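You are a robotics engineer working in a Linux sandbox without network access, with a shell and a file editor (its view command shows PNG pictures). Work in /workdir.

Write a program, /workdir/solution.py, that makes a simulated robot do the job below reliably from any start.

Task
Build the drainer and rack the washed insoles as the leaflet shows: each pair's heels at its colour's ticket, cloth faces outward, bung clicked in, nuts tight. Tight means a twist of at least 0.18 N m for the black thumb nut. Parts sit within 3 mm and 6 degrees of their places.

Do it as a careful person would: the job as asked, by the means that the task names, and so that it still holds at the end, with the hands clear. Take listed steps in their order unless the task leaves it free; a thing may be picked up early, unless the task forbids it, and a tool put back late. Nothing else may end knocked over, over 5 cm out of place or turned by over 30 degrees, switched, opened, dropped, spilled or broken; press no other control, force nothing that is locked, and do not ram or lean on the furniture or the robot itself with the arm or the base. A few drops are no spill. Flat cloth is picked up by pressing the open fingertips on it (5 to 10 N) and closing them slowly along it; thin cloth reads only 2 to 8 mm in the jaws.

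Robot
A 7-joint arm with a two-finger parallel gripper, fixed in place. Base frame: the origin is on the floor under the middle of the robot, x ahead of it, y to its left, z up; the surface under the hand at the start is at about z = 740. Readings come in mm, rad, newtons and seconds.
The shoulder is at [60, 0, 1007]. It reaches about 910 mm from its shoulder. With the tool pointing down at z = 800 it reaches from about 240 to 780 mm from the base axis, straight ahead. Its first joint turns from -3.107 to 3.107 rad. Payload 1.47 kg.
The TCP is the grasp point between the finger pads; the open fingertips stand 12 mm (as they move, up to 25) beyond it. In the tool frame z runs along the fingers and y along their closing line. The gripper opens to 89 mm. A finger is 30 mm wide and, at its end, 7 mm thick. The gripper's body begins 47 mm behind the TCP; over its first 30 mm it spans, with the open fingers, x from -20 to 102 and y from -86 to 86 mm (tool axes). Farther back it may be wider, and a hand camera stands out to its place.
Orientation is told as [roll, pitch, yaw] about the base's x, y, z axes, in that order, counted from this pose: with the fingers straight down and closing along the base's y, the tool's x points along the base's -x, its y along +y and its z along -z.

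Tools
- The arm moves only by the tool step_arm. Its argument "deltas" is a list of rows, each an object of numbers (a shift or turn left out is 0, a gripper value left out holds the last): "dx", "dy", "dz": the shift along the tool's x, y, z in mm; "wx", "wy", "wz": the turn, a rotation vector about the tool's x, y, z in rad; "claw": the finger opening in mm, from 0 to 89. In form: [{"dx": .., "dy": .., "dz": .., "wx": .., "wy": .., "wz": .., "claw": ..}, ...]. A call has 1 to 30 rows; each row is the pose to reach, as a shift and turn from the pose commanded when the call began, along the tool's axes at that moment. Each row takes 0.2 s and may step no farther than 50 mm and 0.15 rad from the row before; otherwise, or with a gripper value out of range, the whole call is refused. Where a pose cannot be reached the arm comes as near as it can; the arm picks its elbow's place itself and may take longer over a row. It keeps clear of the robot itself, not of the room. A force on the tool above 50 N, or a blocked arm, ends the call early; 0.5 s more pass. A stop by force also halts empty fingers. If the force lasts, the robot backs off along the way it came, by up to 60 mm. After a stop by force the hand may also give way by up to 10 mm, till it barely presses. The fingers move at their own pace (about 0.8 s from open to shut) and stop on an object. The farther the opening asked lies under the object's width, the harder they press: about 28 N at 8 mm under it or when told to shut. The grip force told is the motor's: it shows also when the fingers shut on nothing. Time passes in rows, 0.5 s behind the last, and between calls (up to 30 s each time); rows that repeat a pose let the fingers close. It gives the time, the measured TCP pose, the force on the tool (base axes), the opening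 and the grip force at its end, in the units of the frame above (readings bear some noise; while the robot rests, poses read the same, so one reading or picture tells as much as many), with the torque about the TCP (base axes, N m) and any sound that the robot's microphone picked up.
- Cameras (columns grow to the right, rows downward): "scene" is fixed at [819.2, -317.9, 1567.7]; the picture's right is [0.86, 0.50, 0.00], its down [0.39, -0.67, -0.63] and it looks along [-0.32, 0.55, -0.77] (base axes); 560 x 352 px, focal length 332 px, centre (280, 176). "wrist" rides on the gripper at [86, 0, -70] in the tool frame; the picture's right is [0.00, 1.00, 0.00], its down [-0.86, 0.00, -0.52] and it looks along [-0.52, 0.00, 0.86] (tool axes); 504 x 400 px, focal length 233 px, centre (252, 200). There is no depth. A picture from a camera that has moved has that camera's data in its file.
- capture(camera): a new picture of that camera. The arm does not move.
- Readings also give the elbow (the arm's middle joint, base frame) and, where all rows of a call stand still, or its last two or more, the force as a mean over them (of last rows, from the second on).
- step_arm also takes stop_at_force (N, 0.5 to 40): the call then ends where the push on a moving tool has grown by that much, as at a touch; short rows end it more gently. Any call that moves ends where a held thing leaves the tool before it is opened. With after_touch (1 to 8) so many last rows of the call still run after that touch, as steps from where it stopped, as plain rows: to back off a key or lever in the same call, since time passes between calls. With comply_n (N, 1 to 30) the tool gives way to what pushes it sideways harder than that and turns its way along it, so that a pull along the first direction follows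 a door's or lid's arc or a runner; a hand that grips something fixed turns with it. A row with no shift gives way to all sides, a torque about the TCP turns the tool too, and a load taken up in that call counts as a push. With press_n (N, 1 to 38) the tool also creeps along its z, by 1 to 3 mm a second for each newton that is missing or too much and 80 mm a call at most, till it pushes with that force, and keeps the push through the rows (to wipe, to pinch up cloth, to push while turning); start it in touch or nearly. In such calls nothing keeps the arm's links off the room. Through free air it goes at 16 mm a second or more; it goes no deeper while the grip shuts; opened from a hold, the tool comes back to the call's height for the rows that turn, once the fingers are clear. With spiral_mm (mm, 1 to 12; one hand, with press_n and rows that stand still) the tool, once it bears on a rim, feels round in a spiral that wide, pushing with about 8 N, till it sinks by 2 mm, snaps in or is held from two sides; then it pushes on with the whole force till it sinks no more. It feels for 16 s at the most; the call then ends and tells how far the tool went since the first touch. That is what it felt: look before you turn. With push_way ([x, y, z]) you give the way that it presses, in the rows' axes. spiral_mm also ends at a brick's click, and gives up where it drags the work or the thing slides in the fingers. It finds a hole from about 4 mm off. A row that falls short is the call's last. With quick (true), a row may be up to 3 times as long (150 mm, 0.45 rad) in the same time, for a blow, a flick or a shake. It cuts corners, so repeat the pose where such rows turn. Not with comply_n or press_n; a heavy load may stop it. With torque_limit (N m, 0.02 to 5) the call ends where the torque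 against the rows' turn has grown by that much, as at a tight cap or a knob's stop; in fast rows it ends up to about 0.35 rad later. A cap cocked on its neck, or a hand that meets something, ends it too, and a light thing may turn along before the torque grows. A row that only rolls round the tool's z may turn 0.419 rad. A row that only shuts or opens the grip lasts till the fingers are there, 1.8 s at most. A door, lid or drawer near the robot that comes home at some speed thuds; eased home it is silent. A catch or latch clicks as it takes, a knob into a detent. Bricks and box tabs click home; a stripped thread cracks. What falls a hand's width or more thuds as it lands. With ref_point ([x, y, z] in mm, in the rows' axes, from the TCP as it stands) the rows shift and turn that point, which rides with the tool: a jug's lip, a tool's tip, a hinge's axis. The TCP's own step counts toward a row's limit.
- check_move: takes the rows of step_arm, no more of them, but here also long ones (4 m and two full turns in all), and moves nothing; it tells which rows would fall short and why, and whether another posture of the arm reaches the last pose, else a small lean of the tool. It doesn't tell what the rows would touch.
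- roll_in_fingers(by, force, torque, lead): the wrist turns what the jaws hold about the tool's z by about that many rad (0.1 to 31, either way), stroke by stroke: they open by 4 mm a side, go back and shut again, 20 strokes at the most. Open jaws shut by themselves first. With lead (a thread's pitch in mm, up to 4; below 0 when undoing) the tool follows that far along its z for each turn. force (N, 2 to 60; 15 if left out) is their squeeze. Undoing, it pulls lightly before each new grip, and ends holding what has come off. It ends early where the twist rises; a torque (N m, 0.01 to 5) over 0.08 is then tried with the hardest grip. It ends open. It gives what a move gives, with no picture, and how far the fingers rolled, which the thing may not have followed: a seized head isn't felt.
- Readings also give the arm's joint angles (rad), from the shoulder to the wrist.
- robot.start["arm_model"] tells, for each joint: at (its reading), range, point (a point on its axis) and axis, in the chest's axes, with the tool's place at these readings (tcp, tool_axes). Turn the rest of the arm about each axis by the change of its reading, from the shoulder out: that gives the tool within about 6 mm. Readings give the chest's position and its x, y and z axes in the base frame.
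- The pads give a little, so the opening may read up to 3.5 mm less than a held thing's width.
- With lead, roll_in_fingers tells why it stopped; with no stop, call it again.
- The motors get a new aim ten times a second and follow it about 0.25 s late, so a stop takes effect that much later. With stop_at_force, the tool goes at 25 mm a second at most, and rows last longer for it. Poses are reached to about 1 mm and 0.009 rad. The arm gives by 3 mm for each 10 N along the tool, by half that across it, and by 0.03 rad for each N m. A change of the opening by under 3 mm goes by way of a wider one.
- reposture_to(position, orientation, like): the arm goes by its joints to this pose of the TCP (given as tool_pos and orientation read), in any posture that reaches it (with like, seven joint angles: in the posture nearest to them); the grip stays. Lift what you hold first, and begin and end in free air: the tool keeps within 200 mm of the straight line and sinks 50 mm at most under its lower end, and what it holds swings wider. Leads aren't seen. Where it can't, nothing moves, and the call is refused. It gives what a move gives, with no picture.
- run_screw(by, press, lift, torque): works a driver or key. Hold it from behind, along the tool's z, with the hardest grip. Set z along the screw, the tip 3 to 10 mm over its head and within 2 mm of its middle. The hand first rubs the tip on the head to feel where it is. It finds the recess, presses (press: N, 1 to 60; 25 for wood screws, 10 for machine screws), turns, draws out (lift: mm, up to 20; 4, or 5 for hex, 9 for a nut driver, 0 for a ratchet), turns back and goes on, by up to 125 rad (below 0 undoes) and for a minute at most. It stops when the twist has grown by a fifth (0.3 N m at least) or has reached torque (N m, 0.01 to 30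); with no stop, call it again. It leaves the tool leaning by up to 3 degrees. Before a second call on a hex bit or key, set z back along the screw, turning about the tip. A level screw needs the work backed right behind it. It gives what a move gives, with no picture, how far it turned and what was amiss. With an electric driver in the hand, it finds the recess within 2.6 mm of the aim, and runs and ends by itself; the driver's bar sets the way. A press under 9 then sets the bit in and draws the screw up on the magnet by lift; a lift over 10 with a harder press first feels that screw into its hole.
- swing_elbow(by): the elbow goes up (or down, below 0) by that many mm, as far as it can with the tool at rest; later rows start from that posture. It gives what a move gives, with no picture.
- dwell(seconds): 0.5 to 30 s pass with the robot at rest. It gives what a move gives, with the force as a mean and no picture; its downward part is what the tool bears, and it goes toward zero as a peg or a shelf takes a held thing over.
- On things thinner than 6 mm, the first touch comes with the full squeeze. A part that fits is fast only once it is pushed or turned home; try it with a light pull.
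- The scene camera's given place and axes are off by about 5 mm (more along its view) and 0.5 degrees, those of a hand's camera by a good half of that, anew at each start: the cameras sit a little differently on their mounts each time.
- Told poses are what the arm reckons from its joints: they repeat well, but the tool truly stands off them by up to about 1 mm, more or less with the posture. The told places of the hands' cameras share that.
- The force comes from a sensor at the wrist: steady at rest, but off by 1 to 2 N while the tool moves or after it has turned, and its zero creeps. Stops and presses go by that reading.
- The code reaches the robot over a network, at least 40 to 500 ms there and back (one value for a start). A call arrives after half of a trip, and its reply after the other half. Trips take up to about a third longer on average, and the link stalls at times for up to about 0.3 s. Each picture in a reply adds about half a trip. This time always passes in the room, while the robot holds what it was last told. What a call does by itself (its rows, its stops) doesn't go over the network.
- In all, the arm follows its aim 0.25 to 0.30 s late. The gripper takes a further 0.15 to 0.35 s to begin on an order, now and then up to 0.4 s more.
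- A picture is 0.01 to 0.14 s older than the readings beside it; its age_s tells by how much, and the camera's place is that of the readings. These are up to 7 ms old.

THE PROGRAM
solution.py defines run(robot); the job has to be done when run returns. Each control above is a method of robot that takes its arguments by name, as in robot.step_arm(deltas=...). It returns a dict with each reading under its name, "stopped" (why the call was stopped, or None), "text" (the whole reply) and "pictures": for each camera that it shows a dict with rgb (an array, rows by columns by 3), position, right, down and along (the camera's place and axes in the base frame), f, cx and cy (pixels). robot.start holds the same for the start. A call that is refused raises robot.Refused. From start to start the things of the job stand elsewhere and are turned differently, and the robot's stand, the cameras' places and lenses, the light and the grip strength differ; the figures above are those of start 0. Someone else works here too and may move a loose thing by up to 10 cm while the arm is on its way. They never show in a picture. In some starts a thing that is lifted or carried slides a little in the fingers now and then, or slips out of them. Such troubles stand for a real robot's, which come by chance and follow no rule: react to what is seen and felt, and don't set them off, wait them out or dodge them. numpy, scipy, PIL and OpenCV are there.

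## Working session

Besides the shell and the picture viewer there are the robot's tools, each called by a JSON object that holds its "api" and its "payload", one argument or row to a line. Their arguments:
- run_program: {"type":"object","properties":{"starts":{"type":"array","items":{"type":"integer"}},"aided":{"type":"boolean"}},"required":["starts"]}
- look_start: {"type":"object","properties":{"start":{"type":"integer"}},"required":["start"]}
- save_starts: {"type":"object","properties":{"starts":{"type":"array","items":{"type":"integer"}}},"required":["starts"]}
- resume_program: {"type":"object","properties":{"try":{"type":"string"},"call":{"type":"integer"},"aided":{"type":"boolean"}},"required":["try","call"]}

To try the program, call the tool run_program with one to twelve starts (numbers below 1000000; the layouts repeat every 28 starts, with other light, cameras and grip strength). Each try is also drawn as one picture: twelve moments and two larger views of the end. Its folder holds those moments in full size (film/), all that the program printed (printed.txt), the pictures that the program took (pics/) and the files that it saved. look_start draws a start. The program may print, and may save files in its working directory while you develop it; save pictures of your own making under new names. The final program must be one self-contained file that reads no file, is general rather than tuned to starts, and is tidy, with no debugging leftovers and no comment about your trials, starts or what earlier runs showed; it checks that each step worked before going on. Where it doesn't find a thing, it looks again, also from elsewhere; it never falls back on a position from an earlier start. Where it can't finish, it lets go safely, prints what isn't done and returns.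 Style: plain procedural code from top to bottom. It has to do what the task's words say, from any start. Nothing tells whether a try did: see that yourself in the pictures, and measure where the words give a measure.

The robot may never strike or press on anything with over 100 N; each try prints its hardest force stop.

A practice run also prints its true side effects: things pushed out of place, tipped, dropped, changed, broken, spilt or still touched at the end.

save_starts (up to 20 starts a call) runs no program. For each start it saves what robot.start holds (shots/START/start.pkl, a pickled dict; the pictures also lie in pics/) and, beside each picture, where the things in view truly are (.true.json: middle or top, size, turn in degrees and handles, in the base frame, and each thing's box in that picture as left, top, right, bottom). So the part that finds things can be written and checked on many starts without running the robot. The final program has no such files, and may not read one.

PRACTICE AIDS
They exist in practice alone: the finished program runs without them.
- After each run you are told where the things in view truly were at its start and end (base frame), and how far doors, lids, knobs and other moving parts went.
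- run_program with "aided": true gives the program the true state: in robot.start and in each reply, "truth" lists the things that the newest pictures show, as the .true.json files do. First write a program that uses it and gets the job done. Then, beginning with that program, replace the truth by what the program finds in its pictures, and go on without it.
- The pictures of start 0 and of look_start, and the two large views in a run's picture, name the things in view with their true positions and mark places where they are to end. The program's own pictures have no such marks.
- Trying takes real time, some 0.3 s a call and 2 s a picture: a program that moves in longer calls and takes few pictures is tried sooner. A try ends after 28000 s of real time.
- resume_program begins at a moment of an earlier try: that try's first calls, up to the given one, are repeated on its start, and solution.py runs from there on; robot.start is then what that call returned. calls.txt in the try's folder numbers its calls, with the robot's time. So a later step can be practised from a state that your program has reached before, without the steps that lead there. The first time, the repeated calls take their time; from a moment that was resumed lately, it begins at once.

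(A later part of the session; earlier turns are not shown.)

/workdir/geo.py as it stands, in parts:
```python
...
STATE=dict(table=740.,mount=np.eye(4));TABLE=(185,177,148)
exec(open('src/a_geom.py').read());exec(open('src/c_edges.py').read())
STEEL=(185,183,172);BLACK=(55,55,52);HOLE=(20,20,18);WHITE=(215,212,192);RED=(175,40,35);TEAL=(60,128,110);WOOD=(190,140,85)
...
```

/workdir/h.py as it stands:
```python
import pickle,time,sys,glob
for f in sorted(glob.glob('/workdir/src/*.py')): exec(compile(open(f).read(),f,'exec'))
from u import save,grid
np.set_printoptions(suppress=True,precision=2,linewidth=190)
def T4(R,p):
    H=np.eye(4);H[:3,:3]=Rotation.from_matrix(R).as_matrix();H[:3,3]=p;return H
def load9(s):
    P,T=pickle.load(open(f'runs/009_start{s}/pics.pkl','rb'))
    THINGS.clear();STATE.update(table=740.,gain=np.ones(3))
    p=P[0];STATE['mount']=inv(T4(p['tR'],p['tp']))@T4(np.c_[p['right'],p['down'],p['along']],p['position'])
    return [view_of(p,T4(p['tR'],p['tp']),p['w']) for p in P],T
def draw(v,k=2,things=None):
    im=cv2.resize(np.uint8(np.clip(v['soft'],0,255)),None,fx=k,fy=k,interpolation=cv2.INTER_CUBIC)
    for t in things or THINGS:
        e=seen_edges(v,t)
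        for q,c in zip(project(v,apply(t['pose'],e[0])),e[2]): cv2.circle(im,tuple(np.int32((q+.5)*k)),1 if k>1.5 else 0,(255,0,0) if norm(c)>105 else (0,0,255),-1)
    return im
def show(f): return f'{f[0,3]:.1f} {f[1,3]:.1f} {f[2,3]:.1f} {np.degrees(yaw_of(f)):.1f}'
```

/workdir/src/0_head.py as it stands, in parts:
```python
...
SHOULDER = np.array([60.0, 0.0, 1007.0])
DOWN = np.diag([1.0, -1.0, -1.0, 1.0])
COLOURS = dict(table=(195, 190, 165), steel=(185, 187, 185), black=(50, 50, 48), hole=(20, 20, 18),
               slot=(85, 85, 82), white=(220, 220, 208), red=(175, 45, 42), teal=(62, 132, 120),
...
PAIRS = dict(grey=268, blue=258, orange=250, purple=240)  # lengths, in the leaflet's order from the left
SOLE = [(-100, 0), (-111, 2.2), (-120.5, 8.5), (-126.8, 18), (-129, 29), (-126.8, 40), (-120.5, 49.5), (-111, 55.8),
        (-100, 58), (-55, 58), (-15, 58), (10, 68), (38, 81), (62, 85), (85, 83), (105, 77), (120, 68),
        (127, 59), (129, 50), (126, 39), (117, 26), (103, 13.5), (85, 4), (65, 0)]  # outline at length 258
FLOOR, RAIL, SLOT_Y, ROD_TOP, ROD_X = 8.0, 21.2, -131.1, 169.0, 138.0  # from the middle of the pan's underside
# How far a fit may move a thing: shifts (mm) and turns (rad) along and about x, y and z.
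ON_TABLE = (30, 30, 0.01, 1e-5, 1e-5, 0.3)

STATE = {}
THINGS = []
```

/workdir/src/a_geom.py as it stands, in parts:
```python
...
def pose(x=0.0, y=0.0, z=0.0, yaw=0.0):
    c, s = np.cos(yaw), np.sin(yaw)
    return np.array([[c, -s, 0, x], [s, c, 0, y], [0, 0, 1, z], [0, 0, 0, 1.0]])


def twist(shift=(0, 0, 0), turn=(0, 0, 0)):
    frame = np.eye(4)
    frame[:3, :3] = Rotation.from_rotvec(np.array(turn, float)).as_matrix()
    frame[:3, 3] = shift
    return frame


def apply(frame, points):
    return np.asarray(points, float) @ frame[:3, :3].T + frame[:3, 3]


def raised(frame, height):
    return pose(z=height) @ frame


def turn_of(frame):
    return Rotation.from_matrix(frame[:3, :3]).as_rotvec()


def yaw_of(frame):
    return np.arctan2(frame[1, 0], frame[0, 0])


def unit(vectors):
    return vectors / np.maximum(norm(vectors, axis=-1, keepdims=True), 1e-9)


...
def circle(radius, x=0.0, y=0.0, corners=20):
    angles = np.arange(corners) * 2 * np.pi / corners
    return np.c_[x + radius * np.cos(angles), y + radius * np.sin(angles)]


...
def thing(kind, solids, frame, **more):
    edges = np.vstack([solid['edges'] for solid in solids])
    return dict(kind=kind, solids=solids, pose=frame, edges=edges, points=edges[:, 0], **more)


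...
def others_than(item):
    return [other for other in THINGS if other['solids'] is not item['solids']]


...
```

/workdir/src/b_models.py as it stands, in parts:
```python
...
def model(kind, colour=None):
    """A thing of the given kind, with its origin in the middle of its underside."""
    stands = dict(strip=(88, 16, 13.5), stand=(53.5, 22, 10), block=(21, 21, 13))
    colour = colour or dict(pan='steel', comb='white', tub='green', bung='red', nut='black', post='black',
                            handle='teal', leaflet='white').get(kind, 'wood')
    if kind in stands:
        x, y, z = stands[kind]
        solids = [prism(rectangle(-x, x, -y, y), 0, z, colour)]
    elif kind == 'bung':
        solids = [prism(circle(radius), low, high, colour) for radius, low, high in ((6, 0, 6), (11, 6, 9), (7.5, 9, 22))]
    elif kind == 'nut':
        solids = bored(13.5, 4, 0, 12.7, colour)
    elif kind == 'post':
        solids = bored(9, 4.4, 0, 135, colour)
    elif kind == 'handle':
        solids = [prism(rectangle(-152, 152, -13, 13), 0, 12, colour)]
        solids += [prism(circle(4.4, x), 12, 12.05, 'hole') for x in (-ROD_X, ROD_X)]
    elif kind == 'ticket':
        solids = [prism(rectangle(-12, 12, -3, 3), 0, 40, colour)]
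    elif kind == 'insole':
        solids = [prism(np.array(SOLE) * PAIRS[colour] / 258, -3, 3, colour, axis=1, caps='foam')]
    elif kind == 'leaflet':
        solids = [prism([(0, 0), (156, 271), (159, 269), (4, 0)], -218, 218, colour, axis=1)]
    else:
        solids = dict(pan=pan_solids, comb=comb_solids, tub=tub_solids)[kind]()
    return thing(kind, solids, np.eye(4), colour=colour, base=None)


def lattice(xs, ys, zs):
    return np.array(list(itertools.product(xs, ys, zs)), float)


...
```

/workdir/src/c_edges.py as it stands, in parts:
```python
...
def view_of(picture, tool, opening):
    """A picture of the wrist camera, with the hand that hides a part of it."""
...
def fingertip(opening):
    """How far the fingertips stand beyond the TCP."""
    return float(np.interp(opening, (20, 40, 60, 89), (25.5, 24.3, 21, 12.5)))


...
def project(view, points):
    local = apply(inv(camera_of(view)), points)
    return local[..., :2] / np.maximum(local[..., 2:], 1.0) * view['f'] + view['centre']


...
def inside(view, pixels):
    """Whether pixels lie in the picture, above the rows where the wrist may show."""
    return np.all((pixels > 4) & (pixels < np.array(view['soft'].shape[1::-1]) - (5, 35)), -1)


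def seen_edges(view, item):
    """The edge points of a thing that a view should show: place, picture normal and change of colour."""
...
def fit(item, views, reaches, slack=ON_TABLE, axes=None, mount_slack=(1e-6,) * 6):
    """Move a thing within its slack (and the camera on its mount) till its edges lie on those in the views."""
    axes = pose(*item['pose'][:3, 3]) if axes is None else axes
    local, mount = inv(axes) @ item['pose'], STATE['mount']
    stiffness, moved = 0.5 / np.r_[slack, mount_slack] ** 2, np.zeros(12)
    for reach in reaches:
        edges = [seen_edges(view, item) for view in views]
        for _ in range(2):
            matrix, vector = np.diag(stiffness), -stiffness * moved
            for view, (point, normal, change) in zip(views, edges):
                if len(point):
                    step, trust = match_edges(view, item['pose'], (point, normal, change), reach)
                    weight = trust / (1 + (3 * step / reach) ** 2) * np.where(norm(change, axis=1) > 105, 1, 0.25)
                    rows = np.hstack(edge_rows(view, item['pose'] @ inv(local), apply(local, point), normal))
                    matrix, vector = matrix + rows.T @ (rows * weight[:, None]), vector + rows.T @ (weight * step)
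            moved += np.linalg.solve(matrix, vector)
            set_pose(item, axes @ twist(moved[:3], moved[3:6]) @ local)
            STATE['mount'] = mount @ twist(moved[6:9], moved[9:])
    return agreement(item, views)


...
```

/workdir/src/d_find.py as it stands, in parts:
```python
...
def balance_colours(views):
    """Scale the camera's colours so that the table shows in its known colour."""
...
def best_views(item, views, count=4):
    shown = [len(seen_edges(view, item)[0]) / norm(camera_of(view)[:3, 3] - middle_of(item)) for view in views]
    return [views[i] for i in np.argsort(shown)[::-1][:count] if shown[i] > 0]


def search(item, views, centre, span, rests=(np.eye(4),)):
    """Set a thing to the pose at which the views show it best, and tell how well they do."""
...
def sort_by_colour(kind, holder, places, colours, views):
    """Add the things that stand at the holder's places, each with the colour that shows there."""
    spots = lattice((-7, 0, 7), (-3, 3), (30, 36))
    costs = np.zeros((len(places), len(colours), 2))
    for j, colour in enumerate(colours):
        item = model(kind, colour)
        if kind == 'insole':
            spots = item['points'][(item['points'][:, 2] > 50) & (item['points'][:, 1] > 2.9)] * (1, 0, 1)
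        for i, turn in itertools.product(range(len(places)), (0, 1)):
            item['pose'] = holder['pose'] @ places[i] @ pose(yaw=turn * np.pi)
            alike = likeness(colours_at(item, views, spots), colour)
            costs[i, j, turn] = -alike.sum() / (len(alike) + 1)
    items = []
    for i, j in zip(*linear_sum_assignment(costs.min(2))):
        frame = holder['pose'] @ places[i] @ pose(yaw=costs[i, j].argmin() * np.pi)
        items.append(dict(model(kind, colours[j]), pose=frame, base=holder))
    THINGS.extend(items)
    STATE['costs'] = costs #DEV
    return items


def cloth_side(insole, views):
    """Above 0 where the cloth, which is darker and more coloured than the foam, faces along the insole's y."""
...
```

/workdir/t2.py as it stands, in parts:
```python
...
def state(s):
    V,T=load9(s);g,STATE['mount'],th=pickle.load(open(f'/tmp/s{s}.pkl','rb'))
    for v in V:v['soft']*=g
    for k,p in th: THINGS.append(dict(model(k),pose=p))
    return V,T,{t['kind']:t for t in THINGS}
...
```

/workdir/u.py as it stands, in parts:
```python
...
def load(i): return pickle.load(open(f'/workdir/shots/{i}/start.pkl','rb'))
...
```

```bash
cd /workdir && python - <<'EOF'
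import pickle
d=pickle.load(open('shots/0/start.pkl','rb'));m=d['arm_model'];print([j['range'] for j in m['joints']] if 'joints' in m else m)
s=open('src/0_head.py').read()
a=s.index("COLOURS =");b=s.index("PAIRS =")
s=s[:a]+'''COLOURS = dict(table=(195, 190, 165), steel=(196, 199, 194), black=(56, 56, 53), hole=(20, 20, 18),
               slot=(85, 85, 82), white=(232, 237, 227), red=(169, 57, 48), teal=(59, 131, 121),
               wood=(183, 150, 103), green=(22, 84, 55), foam=(105, 102, 88), grey=(120, 117, 108),
               blue=(75, 110, 162), orange=(197, 117, 63), purple=(113, 87, 140))
'''+s[b:]
s=s.replace("ON_TABLE = (30, 30, 0.01, 1e-5, 1e-5, 0.3)\n","""ON_TABLE = (30, 30, 0.01, 1e-5, 1e-5, 0.3)
IN_SLOT = (5, 2, 0.01, 0.03, 1e-5, 0.03)
IN_HAND = (2, 0.2, 2, 0.002, 0.03, 0.003)
ROUND = ('bung', 'nut', 'post')
""")
open('src/0_head.py','w').write(s)
s=open('src/d_find.py').read()
s=s.replace("lattice((-7, 0, 7), (-3, 3), (30, 36))","lattice((-7, 0, 7), [0], [40])").replace("-alike.sum() / (len(alike) + 1)","-np.log(alike.sum() / (len(alike) + 1) + 1e-6)")
open('src/d_find.py','w').write(s)
s=open('src/c_edges.py').read()
s=s.replace("    stiffness, moved = 0.5","    if item['kind'] in ROUND:\n        slack = np.r_[slack[:3], np.where(abs(local[:3, 2]) > 0.99, 1e-5, slack[3:])]\n    stiffness, moved = 0.5")
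open('src/c_edges.py','w').write(s)
s=open('src/b_models.py').read()
s=s.replace("    return thing(kind, solids, np.eye(4), colour=colour, base=None)","""    item = thing(kind, solids, np.eye(4), colour=colour, base=None)
    if kind == 'leaflet':
        item['points'] = lattice(range(0, 157, 6), range(-216, 217, 12), [0]) @ [[1, 0, 1.73], [0, 1, 0], [0, 0, 0]]
    return item""")
open('src/b_models.py','w').write(s)
EOF
cat > src/e_arm.py <<'EOF'
# ---------------------------------------------------------------- moving the arm

def bearing_of(point):
    return np.arctan2(point[1] - SHOULDER[1], point[0] - SHOULDER[0])


def tool_at(point, heading, pitch=0.0):
    """The tool at a point, its camera toward the heading and its fingers pitched that way."""
    return pose(*point, heading) @ DOWN @ twist(turn=(0, pitch, 0))


def posture(tool):
    """For a tool pose with the elbow up: the joint angles, the arm's stretch and points along its outer links."""
    axis = tool[:3, 2]
    flange = tool[:3, 3] - 246.8 * axis - SHOULDER
    forearm = unit(flange)
    for _ in range(8):
        link = unit(forearm - axis * (forearm @ axis))
        wrist = flange - 76 * link
        swing = np.arctan2(wrist[1], wrist[0])
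        bend = np.arccos(np.clip((wrist @ wrist - 297.7 ** 2 - 351.2 ** 2) / (2 * 297.7 * 351.2), -1, 1))
        upper = np.arctan2(norm(wrist[:2]), wrist[2]) - np.arctan2(351.2 * np.sin(bend), 297.7 + 351.2 * np.cos(bend))
        outward, up = np.array([np.cos(swing), np.sin(swing), 0]), np.array([0, 0, 1.0])
        forearm = np.sin(upper + bend + 0.2225) * outward + np.cos(upper + bend + 0.2225) * up
    across, hinge = np.cross(up, outward), np.cross(link, axis)
    joints = [swing, upper - 0.1773, 0, bend + 0.3998, np.arctan2(np.cross(across, hinge) @ forearm, across @ hinge),
              np.arccos(np.clip(forearm @ axis, -1, 1)), np.arctan2(-hinge @ tool[:3, 0], link @ tool[:3, 0])]
    elbow = 297.7 * (np.sin(upper) * outward + np.cos(upper) * up)
    links = np.vstack([np.linspace(flange + 70 * axis, flange, 3), np.linspace(wrist, elbow, 7)]) + SHOULDER
    return np.array(joints), norm(wrist), links


def strain(tool):
    """How awkward a tool pose is for the arm; infinite where it is out of reach."""
    joints, stretch, links = posture(tool)
    folded = norm((links[3] - SHOULDER)[:2]) < 95 or abs(joints[0] - bearing_of(tool[:3, 3])) > 1
    if not 165 < stretch < 641 or not 0.2 < joints[5] < 2.9 or abs(joints[6]) > 2.95 or folded:
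        return np.inf
    return (max(stretch - 620, 0) / 25) ** 2 + 0.02 * abs(joints[6]) + 0.1 * abs(joints[4])


def within_reach(tool):
    """The pose drawn toward the shoulder's axis as far as the arm's length asks."""
    inward = pose(*(-4 * unit((tool[:3, 3] - SHOULDER)[:2])))
    for _ in range(100):
        if posture(tool)[1] < 641:
            break
        tool = inward @ tool
    return tool


def note(reply):
    tool = twist(reply['tool_pos'], Rotation.from_euler('xyz', reply['orientation']).as_rotvec())
    STATE.update(tool=tool @ pose(yaw=np.pi) @ DOWN, opening=reply['gripper_width'], force=np.array(reply['ft_force']),
                 torque=np.array(reply['wrist_torque']), joints=np.array(reply['joint angles']))
    dev_note(reply) #DEV
    return reply


def line_to(goal, pace):
    """Poses in even steps of at most pace (mm) from the commanded pose to the goal."""
    whole = inv(STATE['aim']) @ goal
    count = int(max(norm(whole[:3, 3]) / pace, norm(turn_of(whole)) / 0.14)) + 1
    return [STATE['aim'] @ twist(whole[:3, 3] * part, turn_of(whole) * part) for part in np.arange(1, count + 1) / count]


def follow(path, claw=None, **options):
    """Run the tool through the poses and keep track of the pose commanded."""
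    for first in range(0, len(path), 30):
        poses = path[first:first + 30]
        steps = [inv(STATE['aim']) @ frame for frame in poses]
        rows = [dict(zip(('dx', 'dy', 'dz', 'wx', 'wy', 'wz'), map(float, (*step[:3, 3], *turn_of(step)))),
                     **({} if claw is None else dict(claw=float(claw)))) for step in steps]
        reply = note(STATE['robot'].step_arm(deltas=rows, **options))
        STATE['aim'] = poses[-1].copy()
        lag = inv(STATE['aim']) @ STATE['tool']
        if reply['stopped'] or 'press_n' in options or norm(lag[:3, 3]) > 15:
            axis = STATE['tool'][:3, 2]
            STATE['aim'] = (STATE['tool'] if norm(turn_of(lag)) > 0.03 else STATE['aim']).copy()
            STATE['aim'][:3, 3] = STATE['tool'][:3, 3] - 0.15 * (STATE['force'] + axis * (STATE['force'] @ axis))
            break
    return reply


def move(goal, pace=45.0, **options):
    """Move in a straight line through free air."""
    reply = follow(line_to(goal, pace), **options)
    if reply['stopped'] or norm(STATE['tool'][:3, 3] - goal[:3, 3]) > 6:
        raise RuntimeError(f"a move fell short ({reply['stopped']})")


def feel(goal, force):
    """Move toward the goal till the push grows by the force; tell whether it did."""
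    return bool(follow(line_to(goal, 4.0), stop_at_force=force)['stopped'])


def settle(goal, points, tolerance=0.3):
    """Trim the pose till the given points (tool frame) stand over their goals."""
    for _ in range(4):
        error = apply(goal, points) - apply(STATE['tool'], points)
        dev('  settle', error.ravel()) #DEV
        if norm(error[:, :2], axis=1).max() < tolerance and abs(error[:, 2]).max() < 1:
            break
        lag = inv(STATE['tool']) @ goal
        follow([STATE['aim'] @ twist(0.8 * lag[:3, 3], 0.8 * turn_of(lag))])


def set_claw(opening):
    follow([STATE['aim']], claw=np.clip(opening, 0, 89))


def swing_to(goal):
    """Go by the joints, with the elbow up; a wide swing goes in two."""
    turn = bearing_of(goal[:3, 3]) - bearing_of(STATE['aim'][:3, 3])
    if abs(turn) > 1.0:
        swing_to(pose(*SHOULDER, -turn / 2) @ pose(*-SHOULDER) @ goal)
    angles = Rotation.from_matrix((goal @ DOWN @ pose(yaw=np.pi))[:3, :3]).as_euler('xyz')
    reply = note(STATE['robot'].reposture_to(position=goal[:3, 3].tolist(), orientation=angles.tolist(),
                                             like=posture(goal)[0].tolist()))
    STATE['aim'] = STATE['tool'] if reply['stopped'] else goal
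    if reply['stopped']:
        raise RuntimeError(f"a swing was stopped ({reply['stopped']})")


def way_up(tool, hang):
    """Poses from the tool's up to where something that hangs so far below it clears the rods."""
    rise = max(STATE['table'] + ROD_TOP + 40 + hang - tool[2, 3], 0)
    return [within_reach(raised(tool, height)) for height in np.linspace(0, rise, int(np.ceil(rise / 36)) + 1)]


def hang_of(tool):
    held = STATE['held']
    return 30 if held is None else max(30, tool[2, 3] - apply(tool @ STATE['in_hand'], held['points'])[:, 2].min())


def climb():
    path = way_up(STATE['aim'], hang_of(STATE['aim']))[1:]
    if path and follow(path)['stopped']:
        raise RuntimeError('the way up was stopped')


def travel(goal):
    """Go up, over everything and down to the goal."""
    climb()
    path = way_up(goal, hang_of(goal))[::-1]
    swing_to(path[0])
    if path[1:] and follow(path[1:])['stopped']:
        raise RuntimeError('the way down was stopped')


def look():
    picture = STATE['robot'].capture(camera='wrist')['pictures']['wrist']
    if STATE['held'] is not None:
        STATE['held']['pose'] = STATE['tool'] @ STATE['in_hand']
    dev_look() #DEV
    return view_of(picture, STATE['tool'], STATE['opening'])


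def look_from(tool):
    travel(within_reach(tool))
    return look()


EOF
cat > src/f_plan.py <<'EOF'
# ---------------------------------------------------------------- choosing grips

def hand_boxes(opening):
    """The hand as boxes in the tool frame (least corner, greatest corner); the first four are the fingers."""
    half, tip = opening / 2, fingertip(opening)
    boxes = [[(-15, side * half, low), (15, side * (half + thick), high)]
             for side in (-1, 1) for thick, low, high in ((9, tip - 24, tip), (14, tip - 45, tip - 24))]
    boxes += [[(-20, -half - 42, -100), (20, half + 42, tip - 45)], [(-38, -52, -150), (38, 52, -47)],
              [(-58, -52, -125), (-35, 52, -60)], [(35, -24, -150), (117, 24, -50)]]
    return np.sort(np.array(boxes, float), 1)


def gaps(boxes, points):
    """For each box how near the points come to it; below 0 where one is inside."""
    outside = np.maximum(boxes[:, None, 0] - points, points - boxes[:, None, 1])
    return (norm(np.maximum(outside, 0), axis=2) + np.minimum(outside.max(2), 0)).min(1, initial=99)


def obstacles_for(part):
    """Points on all the other things and on the robot's own foot."""
    foot = [np.c_[circle(75, *SHOULDER[:2]), np.full(20, z)] for z in np.arange(STATE['table'], SHOULDER[2] + 60, 20)]
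    return np.vstack(foot + [apply(item['pose'], item['points']) for item in others_than(part)])


def crowding(tool, opening, obstacles):
    """A cost for how near the hand and arm come to the obstacles and the table; infinite where they would touch."""
    boxes, local = hand_boxes(opening), apply(inv(tool), obstacles)
    near = gaps(boxes, local[np.all((local > (-80, -110, -170)) & (local < (140, 110, 45)), 1)])
    lowest = tool[2, 3] + (boxes * tool[2, :3]).min(1).sum(1) - STATE['table']
    links = posture(tool)[2]
    high = obstacles[obstacles[:, 2] > links[:, 2].min() - 80]
    body = min(near[4:].min(), lowest[4:].min() - FLOOR, links[:, 2].min() - STATE['table'] - 58,
               norm(links[:, None] - high, axis=2).min(initial=999) - 58)
    if near[:4].min() < 0.5 or lowest[:4].min() < 0.5 or body < 4:
        return np.inf
    return 0.1 * max(4 - near[:4].min(), 0) + 0.06 * max(16 - body, 0)


def visit_cost(tool, opening, obstacles, height):
    """The cost of a tool pose and of the way to it from above, which is straight up to the given height."""
    cost = strain(tool) + strain(raised(tool, height))
    worst = 0
    for frame in way_up(tool, 100) + [raised(tool, 16)] if cost < np.inf else []:
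        worst = max(worst, crowding(frame, opening, obstacles) if strain(frame) < np.inf else np.inf)
        if worst == np.inf:
            break
    return cost + worst


def grips_of(part):
    """Ways to hold a part, cheapest first: cost, the tool's pose in the part's frame, and the width gripped."""
    kind = part['kind']
    if kind == 'insole':
        top = np.array(SOLE[4:19]) * PAIRS[part['colour']] / 258
        spots = [(abs(x - 30) / 150, x, np.interp(x, *top.T) - 24, 0, 6) for x in (-75, -45, -15, 30, 45, 60, 75)]
    elif kind in ROUND:
        low, width = dict(bung=(10.5, 15), nut=(2.5, 27), post=(98, 18))[kind]
        spots = [(0, 0, low, yaw, width) for yaw in np.arange(12) * np.pi / 12]
    else:
        spots = dict(comb=[(abs(x) / 60, x, 22, 0, 14) for x in range(-84, 85, 28)],
                     handle=[(abs(x) / 60, x, 2, 0, 26) for x in range(-90, 91, 30)],
                     ticket=[(0, 0, 19, 0, 6), (1, 0, 19, np.pi / 2, 24)])[kind]
    grips = []
    for (cost, x, low, yaw, width), flip, pitch in itertools.product(spots, (0, np.pi), np.arange(-6, 8) * 0.14):
        # A pitched finger meets a low part near its lower corner, and a tall one with its middle.
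        corner = 7 * np.clip(pitch / 0.4, -1, 1) if kind != 'insole' else 0
        anchor = pose(x, 0, low + (15 - abs(corner)) * abs(np.sin(pitch)), yaw + flip)
        frame = anchor @ DOWN @ twist(turn=(0, pitch, 0)) @ pose(corner, 0, -fingertip(width))
        grips.append((cost + 1.5 * abs(pitch), frame, width))
    return sorted(grips, key=lambda grip: grip[0])


def turns_of(part):
    """The turns about its upright that leave a part the same."""
    count = 24 if part['kind'] in ROUND else 1 if part['kind'] == 'insole' else 2
    return [pose(yaw=2 * np.pi * i / count) for i in range(count)]


def choose_grip(part, target, height):
    """The cheapest grip that serves both where the part is and at the target: grip, width, opening and turn."""
    obstacles, best, arrivals = obstacles_for(part), (np.inf, None), {}
    for cost, grip, width in grips_of(part):
        tool = part['pose'] @ grip
        if cost >= best[0] or abs(tool[2, 1]) > 0.12 or cost + 2 * strain(tool) >= best[0]:
            continue
        if gaps(hand_boxes(width)[5:], apply(inv(grip), part['points'])).min() < 5:
            continue
        taking, opening = min((visit_cost(tool, width + play, obstacles, FREEING.get(part['kind'], 20)) - play / 200,
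                               width + play) for play in (10, 20))
        if cost + taking >= best[0]:
            continue
        for turn in turns_of(part):
            key = tuple(np.round(turn @ grip, 3).ravel())
            if key not in arrivals:
                arrivals[key] = visit_cost(target @ turn @ grip, width + 10, obstacles, height)
            if cost + taking + arrivals[key] < best[0]:
                best = (cost + taking + arrivals[key], (grip, width, opening, turn))
    dev(' plan', best[0], best[1] and (best[1][0][:3, 3], np.arcsin(best[1][0][2, 0]), best[1][2])) #DEV
    return best[1]


EOF
cat >> src/0_head.py <<'EOF'
EOF
python - <<'EOF'
s=open('/workdir/src/0_head.py').read()
s=s.replace("ROUND = ('bung', 'nut', 'post')\n","""
ROUND = ('bung', 'nut', 'post')
FREEING = dict(insole=90, post=80)  # how far a part goes straight up to come free
ENTRY = dict(bung=6, comb=21, ticket=13, insole=34, post=161, handle=26, nut=14)  # how far it goes into its seat
""")
open('/workdir/src/0_head.py','w').write(s)
EOF
cat > src/g_job.py <<'EOF'
# ---------------------------------------------------------------- the first look round

def first_of(kind):
    return next(item for item in THINGS if item['kind'] == kind)


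def sweep(bearings, radius, height, pitch):
    return [look_from(tool_at((*(SHOULDER[:2] + radius * np.array([np.cos(bearing), np.sin(bearing)])),
                               STATE['table'] + height), bearing, pitch)) for bearing in bearings]


def find(kind, views):
    """Add a thing of this kind to the known ones, looking again from elsewhere where the views don't show it."""
    item, ahead = model(kind), STATE['ahead']
    centre = SHOULDER + 400 * np.array([np.cos(ahead), np.sin(ahead), 0])
    for radius in (380, 560, None):
        score = search(item, views, centre, 760)
        dev('found', kind, score, show(item['pose'])) #DEV
        if score > 0.12:
            THINGS.append(item)
            return item
        if radius:
            views += sweep(ahead + np.linspace(-1.4, 1.2, 6), radius, 330, 0.5)
    raise RuntimeError(f'no {kind} was found')


def calibrate(pan, views):
    """Find how the camera sits on the hand from views of the pan with the hand turned all round."""
    centre, bearing, close = pan['pose'][:3, 3], bearing_of(pan['pose'][:3, 3]), []
    for heading in bearing + np.array([2.2, 0.75, -0.75, -2.2]):
        close.append(look_from(tool_at(centre + (70 * np.cos(heading), 70 * np.sin(heading), 240), heading)))
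    fit(pan, close, (6, 4))
    for heading in bearing + np.array([-2.36, -0.79, 0.79, 2.36]):
        close.append(look_from(tool_at(pan['pose'][:3, 3] + (0, 0, 145), heading)))
    fit(pan, close, (6,))
    score = fit(pan, close + best_views(pan, views), (6, 4, 2, 1.5), (30, 30, 0.1, 1e-4, 1e-4, 0.3),
                mount_slack=(3, 3, 3, 0.006, 0.006, 0.006))
    STATE['table'] = pan['pose'][2, 3]
    pan['pose'] = pose(*pan['pose'][:3, 3], yaw_of(pan['pose']))
    dev('calibrated', score, show(pan['pose']), STATE['mount'][:3, 3]) #DEV


def survey():
    """Find every thing of the job."""
    STATE['ahead'] = ahead = bearing_of(STATE['tool'][:3, 3])
    views = sweep(ahead + np.linspace(-0.9, 0.7, 5), 470, 390, 0.45)
    balance_colours(views)
    pan = find('pan', views)
    STATE['ahead'] = ahead = bearing_of(pan['pose'][:3, 3])
    views += sweep(ahead + np.array([-0.65, -0.2, 0.25]), 520, 340, 0.8)
    calibrate(pan, views)
    for kind in ('leaflet', 'tub', 'stand'):
        holder = find(kind, views)
    THINGS.extend(dict(model('post'), pose=holder['pose'] @ pose(x, 0, 10), base=holder) for x in (-30, 30))
    for kind in ('strip', 'handle', 'bung', 'block', 'comb', 'comb', 'nut', 'nut'):
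        find(kind, views)
    bung, block, tub, strip = map(first_of, ('bung', 'block', 'tub', 'strip'))
    if norm(bung['pose'][:2, 3] - block['pose'][:2, 3]) < 15:
        bung.update(pose=raised(block['pose'], 7), base=block)
    close = [look_from(tub['pose'] @ tool_at((-60, y, 240), 0, 0.35)) for y in (150, 0, -150)]
    fit(tub, close, (3, 2))
    for insole in sort_by_colour('insole', tub, [pose(0, y, 8) for y in range(-98, 99, 28)], list(PAIRS) * 2, close):
        score = fit(insole, close, (4, 2), IN_SLOT, insole['pose'])
        insole['cloth'] = cloth_side(insole, close)
        dev('insole', insole['colour'], score, insole['cloth'], show(insole['pose'])) #DEV
    centre = strip['pose'][:3, 3]
    close = [look_from(tool_at(centre + (0, 0, 240), bearing_of(centre)))]
    fit(strip, close, (3, 2))
    tickets = sort_by_colour('ticket', strip, [pose(x, 0, 4) for x in (-66, -22, 22, 66)], list(PAIRS), close)
    dev('tickets', [(t['colour'], show(t['pose'])) for t in tickets], np.sort(STATE['costs'][:, :, 0])[:, :2].ravel()) #DEV


# ---------------------------------------------------------------- taking and setting parts

def pick(part, target):
    grip, width, opening, turn = choose_grip(part, target, ENTRY[part['kind']] + 10)
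    top = apply(part['pose'], part['points'])[:, 2].max()
    tool = part['pose'] @ grip
    clear = top + 6 - (tool[2, 3] + (hand_boxes(opening)[:4] * tool[2, :3]).min(1).sum(1).min())
    set_claw(opening)
    view = look_from(raised(tool, clear + (60 if part['kind'] in ('comb', 'handle', 'insole') else 25)))
    before = part['pose'] #DEV
    if part['kind'] == 'insole':
        score = fit(part, [view], (6, 3, 2), IN_SLOT, part['pose'])
    else:
        score = fit(part, [view], (6, 3, 2))
    dev(' seen', score, (inv(before) @ part['pose'])[:3, 3], turn_of(inv(before) @ part['pose']) * 57.3); dev_draw(view, [part]) #DEV
    tool = part['pose'] @ grip
    move(raised(tool, clear))
    if feel(tool, 6):
        raise RuntimeError('the fingers met something')
    settle(tool, [(0, 0, 15)], 0.4)
    before = STATE['tool']
    set_claw(0)
    dev(' gripped', STATE['opening'], STATE['force'], (inv(before) @ STATE['tool'])[:3, 3]) #DEV
    lag = inv(tool) @ STATE['tool']
    part['base'] = None
    STATE.update(held=part, width=width, in_hand=inv(grip @ twist(lag[:3, 3] * (1, 0, 1), turn_of(lag) * (0, 1, 0))))
    move(raised(STATE['aim'], FREEING.get(part['kind'], 20)), 12)
    dev(' lifted', STATE['opening'], STATE['force']) #DEV
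    return turn


def put(part, seat):
    pan, kind = first_of('pan'), part['kind']
    entry = ENTRY[kind]
    view = look_from(raised(pan['pose'] @ seat @ inv(STATE['in_hand']), entry + 30))
    axes = STATE['tool'] @ pose(z=12)
    before = part['pose'] #DEV
    score = fit(part, [view], (4, 2), IN_HAND, axes)
    change = inv(axes) @ part['pose'] @ inv(before) @ axes #DEV
    dev(' in hand', score, change[:3, 3], turn_of(change) * 57.3, 'origin', part['pose'][:3, 3] - before[:3, 3]) #DEV
    before = pan['pose'] #DEV
    score = fit(pan, [view], (5, 3, 1.5))
    dev(' pan', score, show(pan['pose'])); dev_draw(view, [part, pan]) #DEV
    goal = pan['pose'] @ seat @ inv(STATE['in_hand'])
    span = dict(comb=115, handle=ROD_X, insole=60).get(kind, 0)
    move(raised(goal, entry + 3))
    settle(raised(goal, entry + 3), apply(STATE['in_hand'], lattice({-span, span}, [0], [0])), 0.8 if kind == 'insole' else 0.3)
    feel(raised(STATE['aim'], -entry - 7), 4)
    left = (inv(pan['pose'] @ seat) @ STATE['tool'] @ STATE['in_hand'])[:3, 3]
    dev(' felt', left, STATE['force'], STATE['torque']) #DEV
    if left[2] > 3 or kind == 'bung':
        reply = follow([STATE['aim']] * 5, press_n=dict(bung=30).get(kind, 5), spiral_mm=3, push_way=(-STATE['aim'][2, :3]).tolist())
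        left = (inv(pan['pose'] @ seat) @ STATE['tool'] @ STATE['in_hand'])[:3, 3]
        dev(' spiral', left, STATE['force'], STATE['torque']) #DEV
        if left[2] > 3 and kind != 'nut':
            feel(raised(STATE['aim'], -left[2] - 2), 4)
    if kind == 'nut':
        for _ in range(8):
            reply = note(STATE['robot'].roll_in_fingers(by=12, torque=0.3, lead=1.25))
            left = (inv(pan['pose'] @ seat) @ STATE['tool'] @ STATE['in_hand'])[:3, 3]
            dev(' roll', left, STATE['force'], STATE['torque']); dev_draw(look(), [part]) #DEV
            if reply['stopped'] or left[2] < -1:
                break
        STATE['aim'] = STATE['tool']
    part.update(pose=pan['pose'] @ seat, base=pan)
    STATE['held'] = None
    set_claw(STATE['width'] + 10)
    move(raised(STATE['aim'], 30), 15)
    move(within_reach(raised(STATE['aim'], 50)))
    view = look()
    score = fit(pan, [view], (5, 3, 1.5))
    dev(' pan after', score, show(pan['pose'])) #DEV
    score = fit(part, [view], (5, 3, 2), (3, 1, 3, 0.03, 0.03, 0.03), part['pose'])
    dev(' placed', score, (inv(pan['pose'] @ seat) @ part['pose'])[:3, 3], turn_of(inv(pan['pose'] @ seat) @ part['pose']) * 57.3); dev_draw(view, [part, pan]) #DEV
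    part['pose'] = pan['pose'] @ seat


def steps():
    """The parts with their seats in the pan's frame, in the leaflet's order."""
    def parts(kind, colour=None):
        found = [item for item in THINGS if item['kind'] == kind and colour in (None, item['colour'])]
        return sorted(found, key=lambda item: -item.get('cloth', 0))

    order = [(first_of('bung'), pose(z=9))]
    order += zip(parts('comb'), (pose(0, 60, FLOOR), pose(0, -60, FLOOR)))
    order += [(parts('ticket', colour)[0], pose(x, SLOT_Y, FLOOR)) for colour, x in zip(PAIRS, (-84, -28, 28, 84))]
    for colour, x in zip(PAIRS, (-84, -28, 28, 84)):
        order += zip(parts('insole', colour), [pose(x + side, 15.7, FLOOR + 14, np.pi / 2) for side in (-14, 14)])
    order += zip(parts('post'), (pose(-ROD_X, 0, FLOOR), pose(ROD_X, 0, FLOOR)))
    order += [(first_of('handle'), pose(z=FLOOR + 135))]
    order += zip(parts('nut'), (pose(-ROD_X, 0, FLOOR + 147), pose(ROD_X, 0, FLOOR + 147)))
    return order


def run(robot):
    THINGS.clear()
    STATE.update(robot=robot, table=740.0, gain=np.ones(3), held=None)
    note(robot.start)
    picture, camera = robot.start['pictures']['wrist'], np.eye(4)
    camera[:3] = np.c_[picture['right'], picture['down'], picture['along'], picture['position']]
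    STATE.update(aim=STATE['tool'], mount=inv(STATE['tool']) @ twist(camera[:3, 3], turn_of(camera)))
    survey()
    for part, seat in steps():
        dev('STEP', part['colour'], part['kind'], show(part['pose'])) #DEV
        turn = pick(part, first_of('pan')['pose'] @ seat)
        put(part, seat @ turn)
    climb()
EOF
cat > dev.py <<'EOF'


import pickle,re,time,traceback
np.set_printoptions(suppress=True,precision=2,linewidth=190)
DEV=dict(log=[],looks=[],calls=0,t=0)
def show(f): return f'{f[0,3]:.1f} {f[1,3]:.1f} {f[2,3]:.1f} {np.degrees(yaw_of(f)):.2f}'
def fmt(a):
    if isinstance(a,(float,np.floating)): return f'{a:.2f}'
    if isinstance(a,(tuple,list)): return '('+' '.join(map(fmt,a))+')'
    return re.sub(r'\s+',' ',str(a)) if isinstance(a,np.ndarray) else str(a)
def dev(*a): DEV['log'].append(f"{DEV['calls']:4d} {len(DEV['looks']):3d} {DEV['t']:4.0f} "+' '.join(map(fmt,a)))
def dev_note(r):
    DEV['calls']+=1;DEV['t']=r['t']
    extra=[l for l in r['text'].split('\n') if l and not re.match(r'(t|tool_pos|orientation|ft_force|wrist_torque|gripper_width|grasp_force|joint angles|elbow|chest position|chest axes)\b.*:',l)]
    if extra or r.get('stopped'): dev('    >',r.get('stopped'),'|',' / '.join(extra)[:400])
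def dev_look():
    DEV['calls']+=1
    DEV['looks'].append(dict({k:STATE.get(k) for k in('tool','opening','mount','table','gain','in_hand','ahead','width')},held=[t is STATE['held'] for t in THINGS],things=[{k:(v if k!='base' else ([i for i,o in enumerate(THINGS) if o is v]+[None])[0]) for k,v in t.items() if k not in('solids','edges','points')} for t in THINGS]))
def dev_draw(v,things,k=2):
    im=cv2.resize(np.uint8(np.clip(v['soft'],0,255)),None,fx=k,fy=k,interpolation=cv2.INTER_CUBIC)
    for t in things:
        e=seen_edges(v,t)
        for q,c in zip(project(v,apply(t['pose'],e[0])),e[2]): cv2.circle(im,tuple(np.int32((q+.5)*k)),1,(255,0,0) if norm(c)>105 else (0,0,255),-1)
    cv2.imwrite(f"o{len(DEV['looks']):03d}.jpg",im[:,:,::-1])
_run=run
def run(robot):
    try: _run(robot)
    except Exception as e: dev('CRASH',traceback.format_exc());print('CRASH',repr(e)[:200])
    finally:
        dev('END cpu',time.process_time());open('log.txt','w').write('\n'.join(DEV['log'])+'\n');pickle.dump(DEV['looks'],open('looks.pkl','wb'))
EOF
cat > build.sh <<'EOF'
#!/bin/bash
cd /workdir
if [ "$1" = final ]; then cat src/*.py | grep -v '#DEV' > solution.py; else cat src/*.py dev.py $1 > solution.py; fi
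python -c "import ast;ast.parse(open('solution.py').read())" && wc -l solution.py
EOF
chmod +x build.sh; ./build.sh; sed -i "s#^from u import save,grid#exec(open('/workdir/dev.py').read())\nfrom u import save,grid#" h.py; rm -f top.npy
export OMP_NUM_THREADS=1; (python t1.py 0 1 2 3 4 5; python t2.py 0 1 2 3 4 5) > /tmp/a & (python t1.py 6 7 8 9 10 11;python t2.py 6 7 8 9 10 11) > /tmp/b; wait; cat /tmp/a /tmp/b | grep -o "tub[^|]*\|handle[^|]*" | tr '\n' ' '; grep -h margin /tmp/a /tmp/b | cut -c1-50
```

```text
{'at': [0.86551, 0.05533, 0.00506, 1.6263, -0.00105, 1.46154, -2.27032], 'range': [[-3.05433, 3.05433], [-2.02458, 2.05949], [-3.05433, 3.05433], [-0.05236, 3.15905], [-3.05433, 3.05433], [-1.65806, 3.10669], [-3.05433, 3.05433]], 'point': [[60.0, 0.0, 0.0], [60.0, 0.0, 0.0], [70.5, 12.3, 292.6], [104.3, 52.4, 289.7], [329.2, 319.3, 328.8], [329.2, 319.3, 328.8], [378.1, 377.2, 231.7]], 'axis': [[0.0, 0.0, 1.0], [-0.7614, 0.6483, 0.0], [0.0358, 0.0421, 0.9985], [-0.7647, 0.6444, 0.0003], [0.6404, 0.76, -0.1106], [-0.7648, 0.6443, -0.0008], [-0.0004, -0.0017, -1.0]], 'slides': [False, False, False, False, False, False, False], 'tcp': [378.0, 377.0, 81.9], 'tool_axes': [[-1.0, 0.0006, 0.0004], [0.0006, 1.0, -0.0017], [-0.0004, -0.0017, -1.0]]}
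1015 solution.py
tub 1.02 0.38  handle 0.57 0.60 (0.37) e1.6  tub 0.57 0.33 (0.75)  handle 0.63 0.70 e0.4  tub 0.81 0.38 (0.45)  handle 0.62 0.72 (0.42) e0.3  tub 0.84 0.51 (0.49)  handle 0.58 0.58 (0.37) e1.0  tub 0.60 0.54 (0.58)  handle 0.57 0.78 (0.38) e0.3  tub 1.06 0.40  handle 0.58 0.66 (0.36) e0.8  tub 0.47 0.47 (0.34)  handle 0.54 0.75 (0.37) e0.5  tub 0.82 0.38 (0.59)  handle 0.48 0.67 (0.35) e1.4  tub 1.10 0.43 (0.55)  handle 0.57 0.68 (0.35) e0.3  tub 0.50 0.49 (0.57)  handle 0.57 0.61 (0.32) e0.5  tub 0.83 0.33 (0.52)  handle 0.54 0.57 (0.32) e1.0  tub 1.05 0.43 (0.57)  handle 0.51 0.72 (0.41) e1.3  0 bogpogpb -0.38 turn margin 0.67 ag 0.62 cloth [ 
1 bogpogpb -0.35 turn margin 0.45 ag 0.70 cloth [ 
2 bogpogpb -0.33 turn margin 0.47 ag 0.66 cloth [ 
3 bogpogpb -0.42 turn margin 0.59 ag 0.58 cloth [ 
4 bogpogpb -0.29 turn margin 0.78 ag 0.73 cloth [ 
5 bogpogpb -0.27 turn margin 0.85 ag 0.65 cloth [ 
6 bogpogpb -0.35 turn margin 0.51 ag 0.73 cloth [ 
7 bogpogpb -0.36 turn margin 0.56 ag 0.65 cloth [ 
8 bogpogpb -0.28 turn margin 0.77 ag 0.70 cloth [ 
9 bogpogpb -0.30 turn margin 0.52 ag 0.74 cloth [ 
10 bogpogpb -0.26 turn margin 0.69 ag 0.64 cloth [
11 bogpogpb -0.28 turn margin 0.70 ag 0.70 cloth [
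```

```bash
cd /workdir && cat > t5.py <<'EOF'
__name__='x';exec(open('t2.py').read())
for s in map(int,sys.argv[1:]):
    V,T,K=state(s);STATE['held']=None
    for i,(c,p) in enumerate(pickle.load(open(f'/tmp/i{s}.pkl','rb'))): THINGS.append(dict(model('insole',c),pose=p,cloth=(-1)**i))
    for c,x in zip(PAIRS,(-66,-22,22,66)): THINGS.append(dict(model('ticket',c),pose=K['strip']['pose']@pose(x,0,4)))
    o=str(s);t0=time.time()
    for part,seat in steps():
        t=K['pan']['pose']@seat;g=choose_grip(part,t,ENTRY[part['kind']]+10)
        o+=f" {part['kind'][0]}"+(f"{g[0][0,3]*(part['kind'] in('comb','handle','insole')):.0f}/{np.arcsin(g[0][2,0])/.14:.0f}:{DEV['log'][-1].split()[4]}" if g else ' NONE r%.0f'%norm((part['pose'][:3,3]-SHOULDER)[:2]))
        part['pose']=t
    print(o,round(time.time()-t0),flush=True)
EOF
export OMP_NUM_THREADS=1; python t5.py 0 1 2 3 4 5 > /tmp/a & python t5.py 6 7 8 9 10 11 > /tmp/b; wait; cat /tmp/a /tmp/b
```

```text
0 b0/0:-0.09 c-1/1:0.15 c0/0:-0.07 t0/0:0.01 t0/0:0.01 t0/0:0.00 t0/0:-0.00 i60/0:0.31 i60/0:0.33 i60/0:0.35 i45/0:0.28 i45/0:0.31 i45/0:0.17 i60/0:0.28 i75/0:0.37 p-0/-6:1.78 p-0/5:1.82 h0/0:-0.07 n0/0:-0.01 n0/2:0.38 11
1 b0/0:-0.00 c0/0:-0.01 c0/0:0.55 t0/0:-0.02 t0/0:-0.01 t0/0:-0.01 t0/0:-0.02 i60/0:0.27 i60/0:0.28 i60/0:0.27 i45/0:0.21 i60/0:0.27 i45/0:0.12 i60/0:0.23 i75/0:0.33 p-0/-6:1.70 p0/-6:1.66 h4/3:0.86 n0/0:-0.01 n0/0:-0.06 15
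2 b0/0:0.01 c0/0:0.44 c0/0:-0.03 t0/0:0.02 t0/0:0.02 t0/0:0.03 t0/0:0.03 i56/-1:0.86 i23/2:0.75 i26/1:0.38 i20/3:0.82 i26/1:0.36 i30/0:0.17 i23/2:0.75 i-52/2:1.47 p-0/-6:1.73 p-0/-6:1.67 h0/0:0.45 n0/0:-0.02 n0/0:-0.02 19
3 b0/0:-0.06 c0/0:0.03 c-84/0:2.10 t0/0:-0.01 t0/0:-0.01 t0/0:-0.01 t0/0:0.03 i60/0:0.26 i30/0:0.35 i60/0:0.26 i26/1:0.30 i60/0:0.29 i45/0:0.11 i30/0:0.23 i60/0:0.33 p-0/-6:1.70 p0/-6:1.72 h11/5:2.03 n0/0:-0.02 n0/0:-0.04 17
4 b0/0:-0.10 c0/0:0.01 c0/0:0.07 t0/0:-0.02 t0/0:-0.01 t0/0:-0.01 t0/0:-0.01 i60/0:0.27 i60/0:0.28 i60/0:0.28 i26/1:0.32 i45/0:0.27 i45/0:0.13 i30/0:0.25 i75/0:0.33 p0/-6:1.72 p-0/-6:1.74 h0/0:-0.03 n0/0:-0.03 n0/3:0.62 9
5 b0/0:-0.10 c0/0:-0.02 c0/0:0.07 t0/0:0.04 t0/0:0.04 t0/0:0.04 t0/0:0.03 i60/0:0.28 i60/0:0.29 i60/0:0.28 i45/0:0.22 i45/0:0.27 i45/0:0.13 i60/0:0.24 i75/0:0.34 p-0/-6:1.74 p0/-6:1.78 h-1/1:0.30 n0/0:-0.03 n0/0:-0.03 12
6 b0/0:0.00 c-4/-3:0.66 c NONE r812 t0/0:0.01 t0/0:0.01 t0/0:0.01 t0/0:0.01 i60/0:0.31 i60/0:0.32 i60/0:0.32 i45/0:0.26 i45/0:0.32 i45/0:0.16 i60/0:0.27 i75/0:0.36 p-0/6:1.98 p0/-6:1.74 h0/0:0.01 n0/0:-0.10 n0/0:-0.08 13
7 b0/0:-0.00 c0/0:-0.02 c0/0:-0.03 t-0/-1:0.22 t-0/-2:0.71 t-0/-4:0.98 t-0/-3:0.73 i60/0:0.29 i60/0:0.30 i60/0:0.31 i26/1:0.34 i45/0:0.26 i45/0:0.13 i60/0:0.24 i75/0:0.34 p-0/-6:1.54 p0/-6:1.56 h0/0:-0.02 n0/0:-0.01 n0/0:-0.06 18
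8 b0/0:-0.00 c0/0:0.02 c0/0:0.01 t0/0:0.01 t0/0:0.01 t0/0:0.00 t0/0:-0.00 i60/0:0.32 i45/0:0.32 i60/0:0.33 i45/0:0.27 i45/0:0.31 i45/0:0.18 i60/0:0.28 i75/0:0.38 p-0/-6:1.78 p-0/-6:1.81 h0/0:-0.07 n0/0:-0.10 n0/1:0.17 10
9 b0/0:-0.09 c0/0:0.03 c0/0:0.12 t0/0:-0.01 t0/0:-0.01 t0/0:-0.01 t0/0:-0.01 i60/0:0.25 i60/0:0.26 i60/0:0.26 i45/0:0.19 i45/0:0.25 i45/0:0.11 i30/0:0.23 i60/0:0.32 p-0/-6:1.71 p-0/-6:1.76 h0/0:-0.02 n0/0:-0.03 n0/1:0.15 14
10 b-0/-3:0.95 c0/0:0.03 c0/0:-0.03 t0/0:-0.02 t0/0:-0.01 t0/0:-0.00 t0/0:0.04 i71/1:0.64 i23/2:0.72 i60/0:0.33 i20/3:0.75 i26/1:0.31 i45/0:0.14 i23/2:0.69 i71/1:1.30 p-0/-6:1.81 p-0/-6:1.79 h0/0:-0.03 n0/0:-0.05 n0/0:-0.02 13
11 b0/2:0.43 c0/0:-0.07 c0/0:-0.09 t0/0:0.01 t0/0:0.00 t0/0:0.00 t0/0:0.00 i60/0:0.31 i60/0:0.32 i60/0:0.31 i45/0:0.25 i45/0:0.30 i45/0:0.16 i60/0:0.27 i75/0:0.36 p-0/-6:1.83 p-0/-6:1.77 h0/0:-0.07 n0/0:-0.10 n0/2:0.34 13
```

{"api": "run_program", "payload": {
  "starts": [7,2],
  "aided": true
}}

```text
start 7: the program ran to its end; ended at 273 s after 182 calls; force stops 0; side effects: ticket orange is still touched; picture: runs/010_start7/film.png
truly, at the start (base frame, mm): drainer pan middle [405.0, 39.0, 824.0], turned -89.0 degrees; slotted comb middle [495.0, -150.0, 764.0], turned 0.0 degrees; slotted comb middle [438.0, -197.0, 764.0], turned -3.0 degrees; washed grey insole middle [480.0, 349.0, 792.0], turned -102.0 degrees; washed grey insole middle [497.0, 431.0, 792.0], turned -102.0 degrees; grey ticket middle [276.0, -293.0, 764.0], turned -91.0 degrees; washed blue insole middle [468.0, 294.0, 791.0], turned -102.0 degrees; washed blue insole middle [509.0, 486.0, 791.0], turned -102.0 degrees; washed orange insole middle [491.0, 404.0, 789.0], turned -102.0 degrees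; washed orange insole middle [474.0, 322.0, 789.0], turned -102.0 degrees; orange ticket middle [275.0, -337.0, 764.0], turned -91.0 degrees; washed purple insole middle [503.0, 459.0, 788.0], turned -102.0 degrees; washed purple insole middle [485.0, 377.0, 788.0], turned -102.0 degrees; carrying handle middle [489.0, -267.0, 746.0], turned 2.0 degrees; handle post middle [495.0, -353.0, 817.0], turned -76.0 degrees; handle post middle [553.0, -338.0, 817.0], turned -76.0 degrees
truly, at the end (base frame, mm): drainer pan middle [405.0, 39.0, 824.0], turned -89.0 degrees; slotted comb middle [345.0, 38.0, 772.0], turned 91.0 degrees; slotted comb middle [465.0, 40.0, 772.0], turned 91.0 degrees; washed grey insole middle [480.0, 349.0, 792.0], turned -102.0 degrees; washed grey insole middle [497.0, 431.0, 792.0], turned -102.0 degrees; washed blue insole middle [468.0, 294.0, 791.0], turned -102.0 degrees; washed blue insole middle [509.0, 486.0, 791.0], turned -102.0 degrees; washed orange insole middle [491.0, 404.0, 789.0], turned -102.0 degrees; washed orange insole middle [474.0, 322.0, 789.0], turned -102.0 degrees; orange ticket middle [274.0, -337.0, 969.0], turned -90.0 degrees; washed purple insole middle [503.0, 459.0, 788.0], turned -102.0 degrees; washed purple insole middle [485.0, 377.0, 788.0], turned -102.0 degrees; purple ticket middle [276.0, -249.0, 764.0], turned -91.0 degrees; carrying handle middle [489.0, -267.0, 746.0], turned 2.0 degrees; handle post middle [495.0, -353.0, 817.0], turned -76.0 degrees; handle post middle [553.0, -338.0, 817.0], turned -76.0 degrees
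CRASH Refused('it found no way there; nothing moved')

start 2: the program ran to its end; ended at 623 s after 369 calls; force stops 0; side effects: drainer post0 is still touched; picture: runs/010_start2/film.png
truly, at the start (base frame, mm): drainer pan middle [264.0, 413.0, 824.0], turned -45.0 degrees; slotted comb middle [434.0, 303.0, 764.0], turned 51.0 degrees; slotted comb middle [496.0, 242.0, 764.0], turned 58.0 degrees; washed grey insole middle [76.0, 661.0, 792.0], turned -29.0 degrees; washed grey insole middle [3.0, 702.0, 792.0], turned -29.0 degrees; grey ticket middle [409.0, 92.0, 764.0], turned -47.0 degrees; washed blue insole middle [125.0, 633.0, 791.0], turned -29.0 degrees; washed blue insole middle [-46.0, 729.0, 791.0], turned -29.0 degrees; blue ticket middle [349.0, 156.0, 764.0], turned -47.0 degrees; washed orange insole middle [27.0, 688.0, 789.0], turned -29.0 degrees; washed orange insole middle [101.0, 647.0, 789.0], turned -29.0 degrees; orange ticket middle [439.0, 60.0, 764.0], turned -47.0 degrees; washed purple insole middle [-21.0, 715.0, 788.0], turned -29.0 degrees; washed purple insole middle [52.0, 674.0, 788.0], turned -29.0 degrees; purple ticket middle [379.0, 124.0, 764.0], turned -47.0 degrees; carrying handle middle [609.0, 436.0, 746.0], turned -41.0 degrees
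truly, at the end (base frame, mm): drainer pan middle [264.0, 413.0, 824.0], turned -45.0 degrees; slotted comb middle [306.0, 455.0, 772.0], turned 135.0 degrees; slotted comb middle [221.0, 370.0, 772.0], turned 135.0 degrees; washed grey insole middle [205.0, 494.0, 806.0], turned -45.0 degrees; washed grey insole middle [225.0, 473.0, 806.0], turned -45.0 degrees; grey ticket middle [111.0, 379.0, 770.0], turned -45.0 degrees; washed blue insole middle [245.0, 454.0, 805.0], turned -45.0 degrees; washed blue insole middle [264.0, 433.0, 805.0], turned -45.0 degrees; blue ticket middle [151.0, 339.0, 770.0], turned -45.0 degrees; washed orange insole middle [285.0, 415.0, 803.0], turned -45.0 degrees; washed orange insole middle [305.0, 394.0, 803.0], turned -45.0 degrees; orange ticket middle [190.0, 300.0, 770.0], turned -45.0 degrees; washed purple insole middle [324.0, 375.0, 802.0], turned -45.0 degrees; washed purple insole middle [344.0, 354.0, 802.0], turned -45.0 degrees; purple ticket middle [229.0, 261.0, 770.0], turned -45.0 degrees; carrying handle middle [609.0, 436.0, 746.0], turned -41.0 degrees
CRASH Refused('it found no way there; nothing moved')
```

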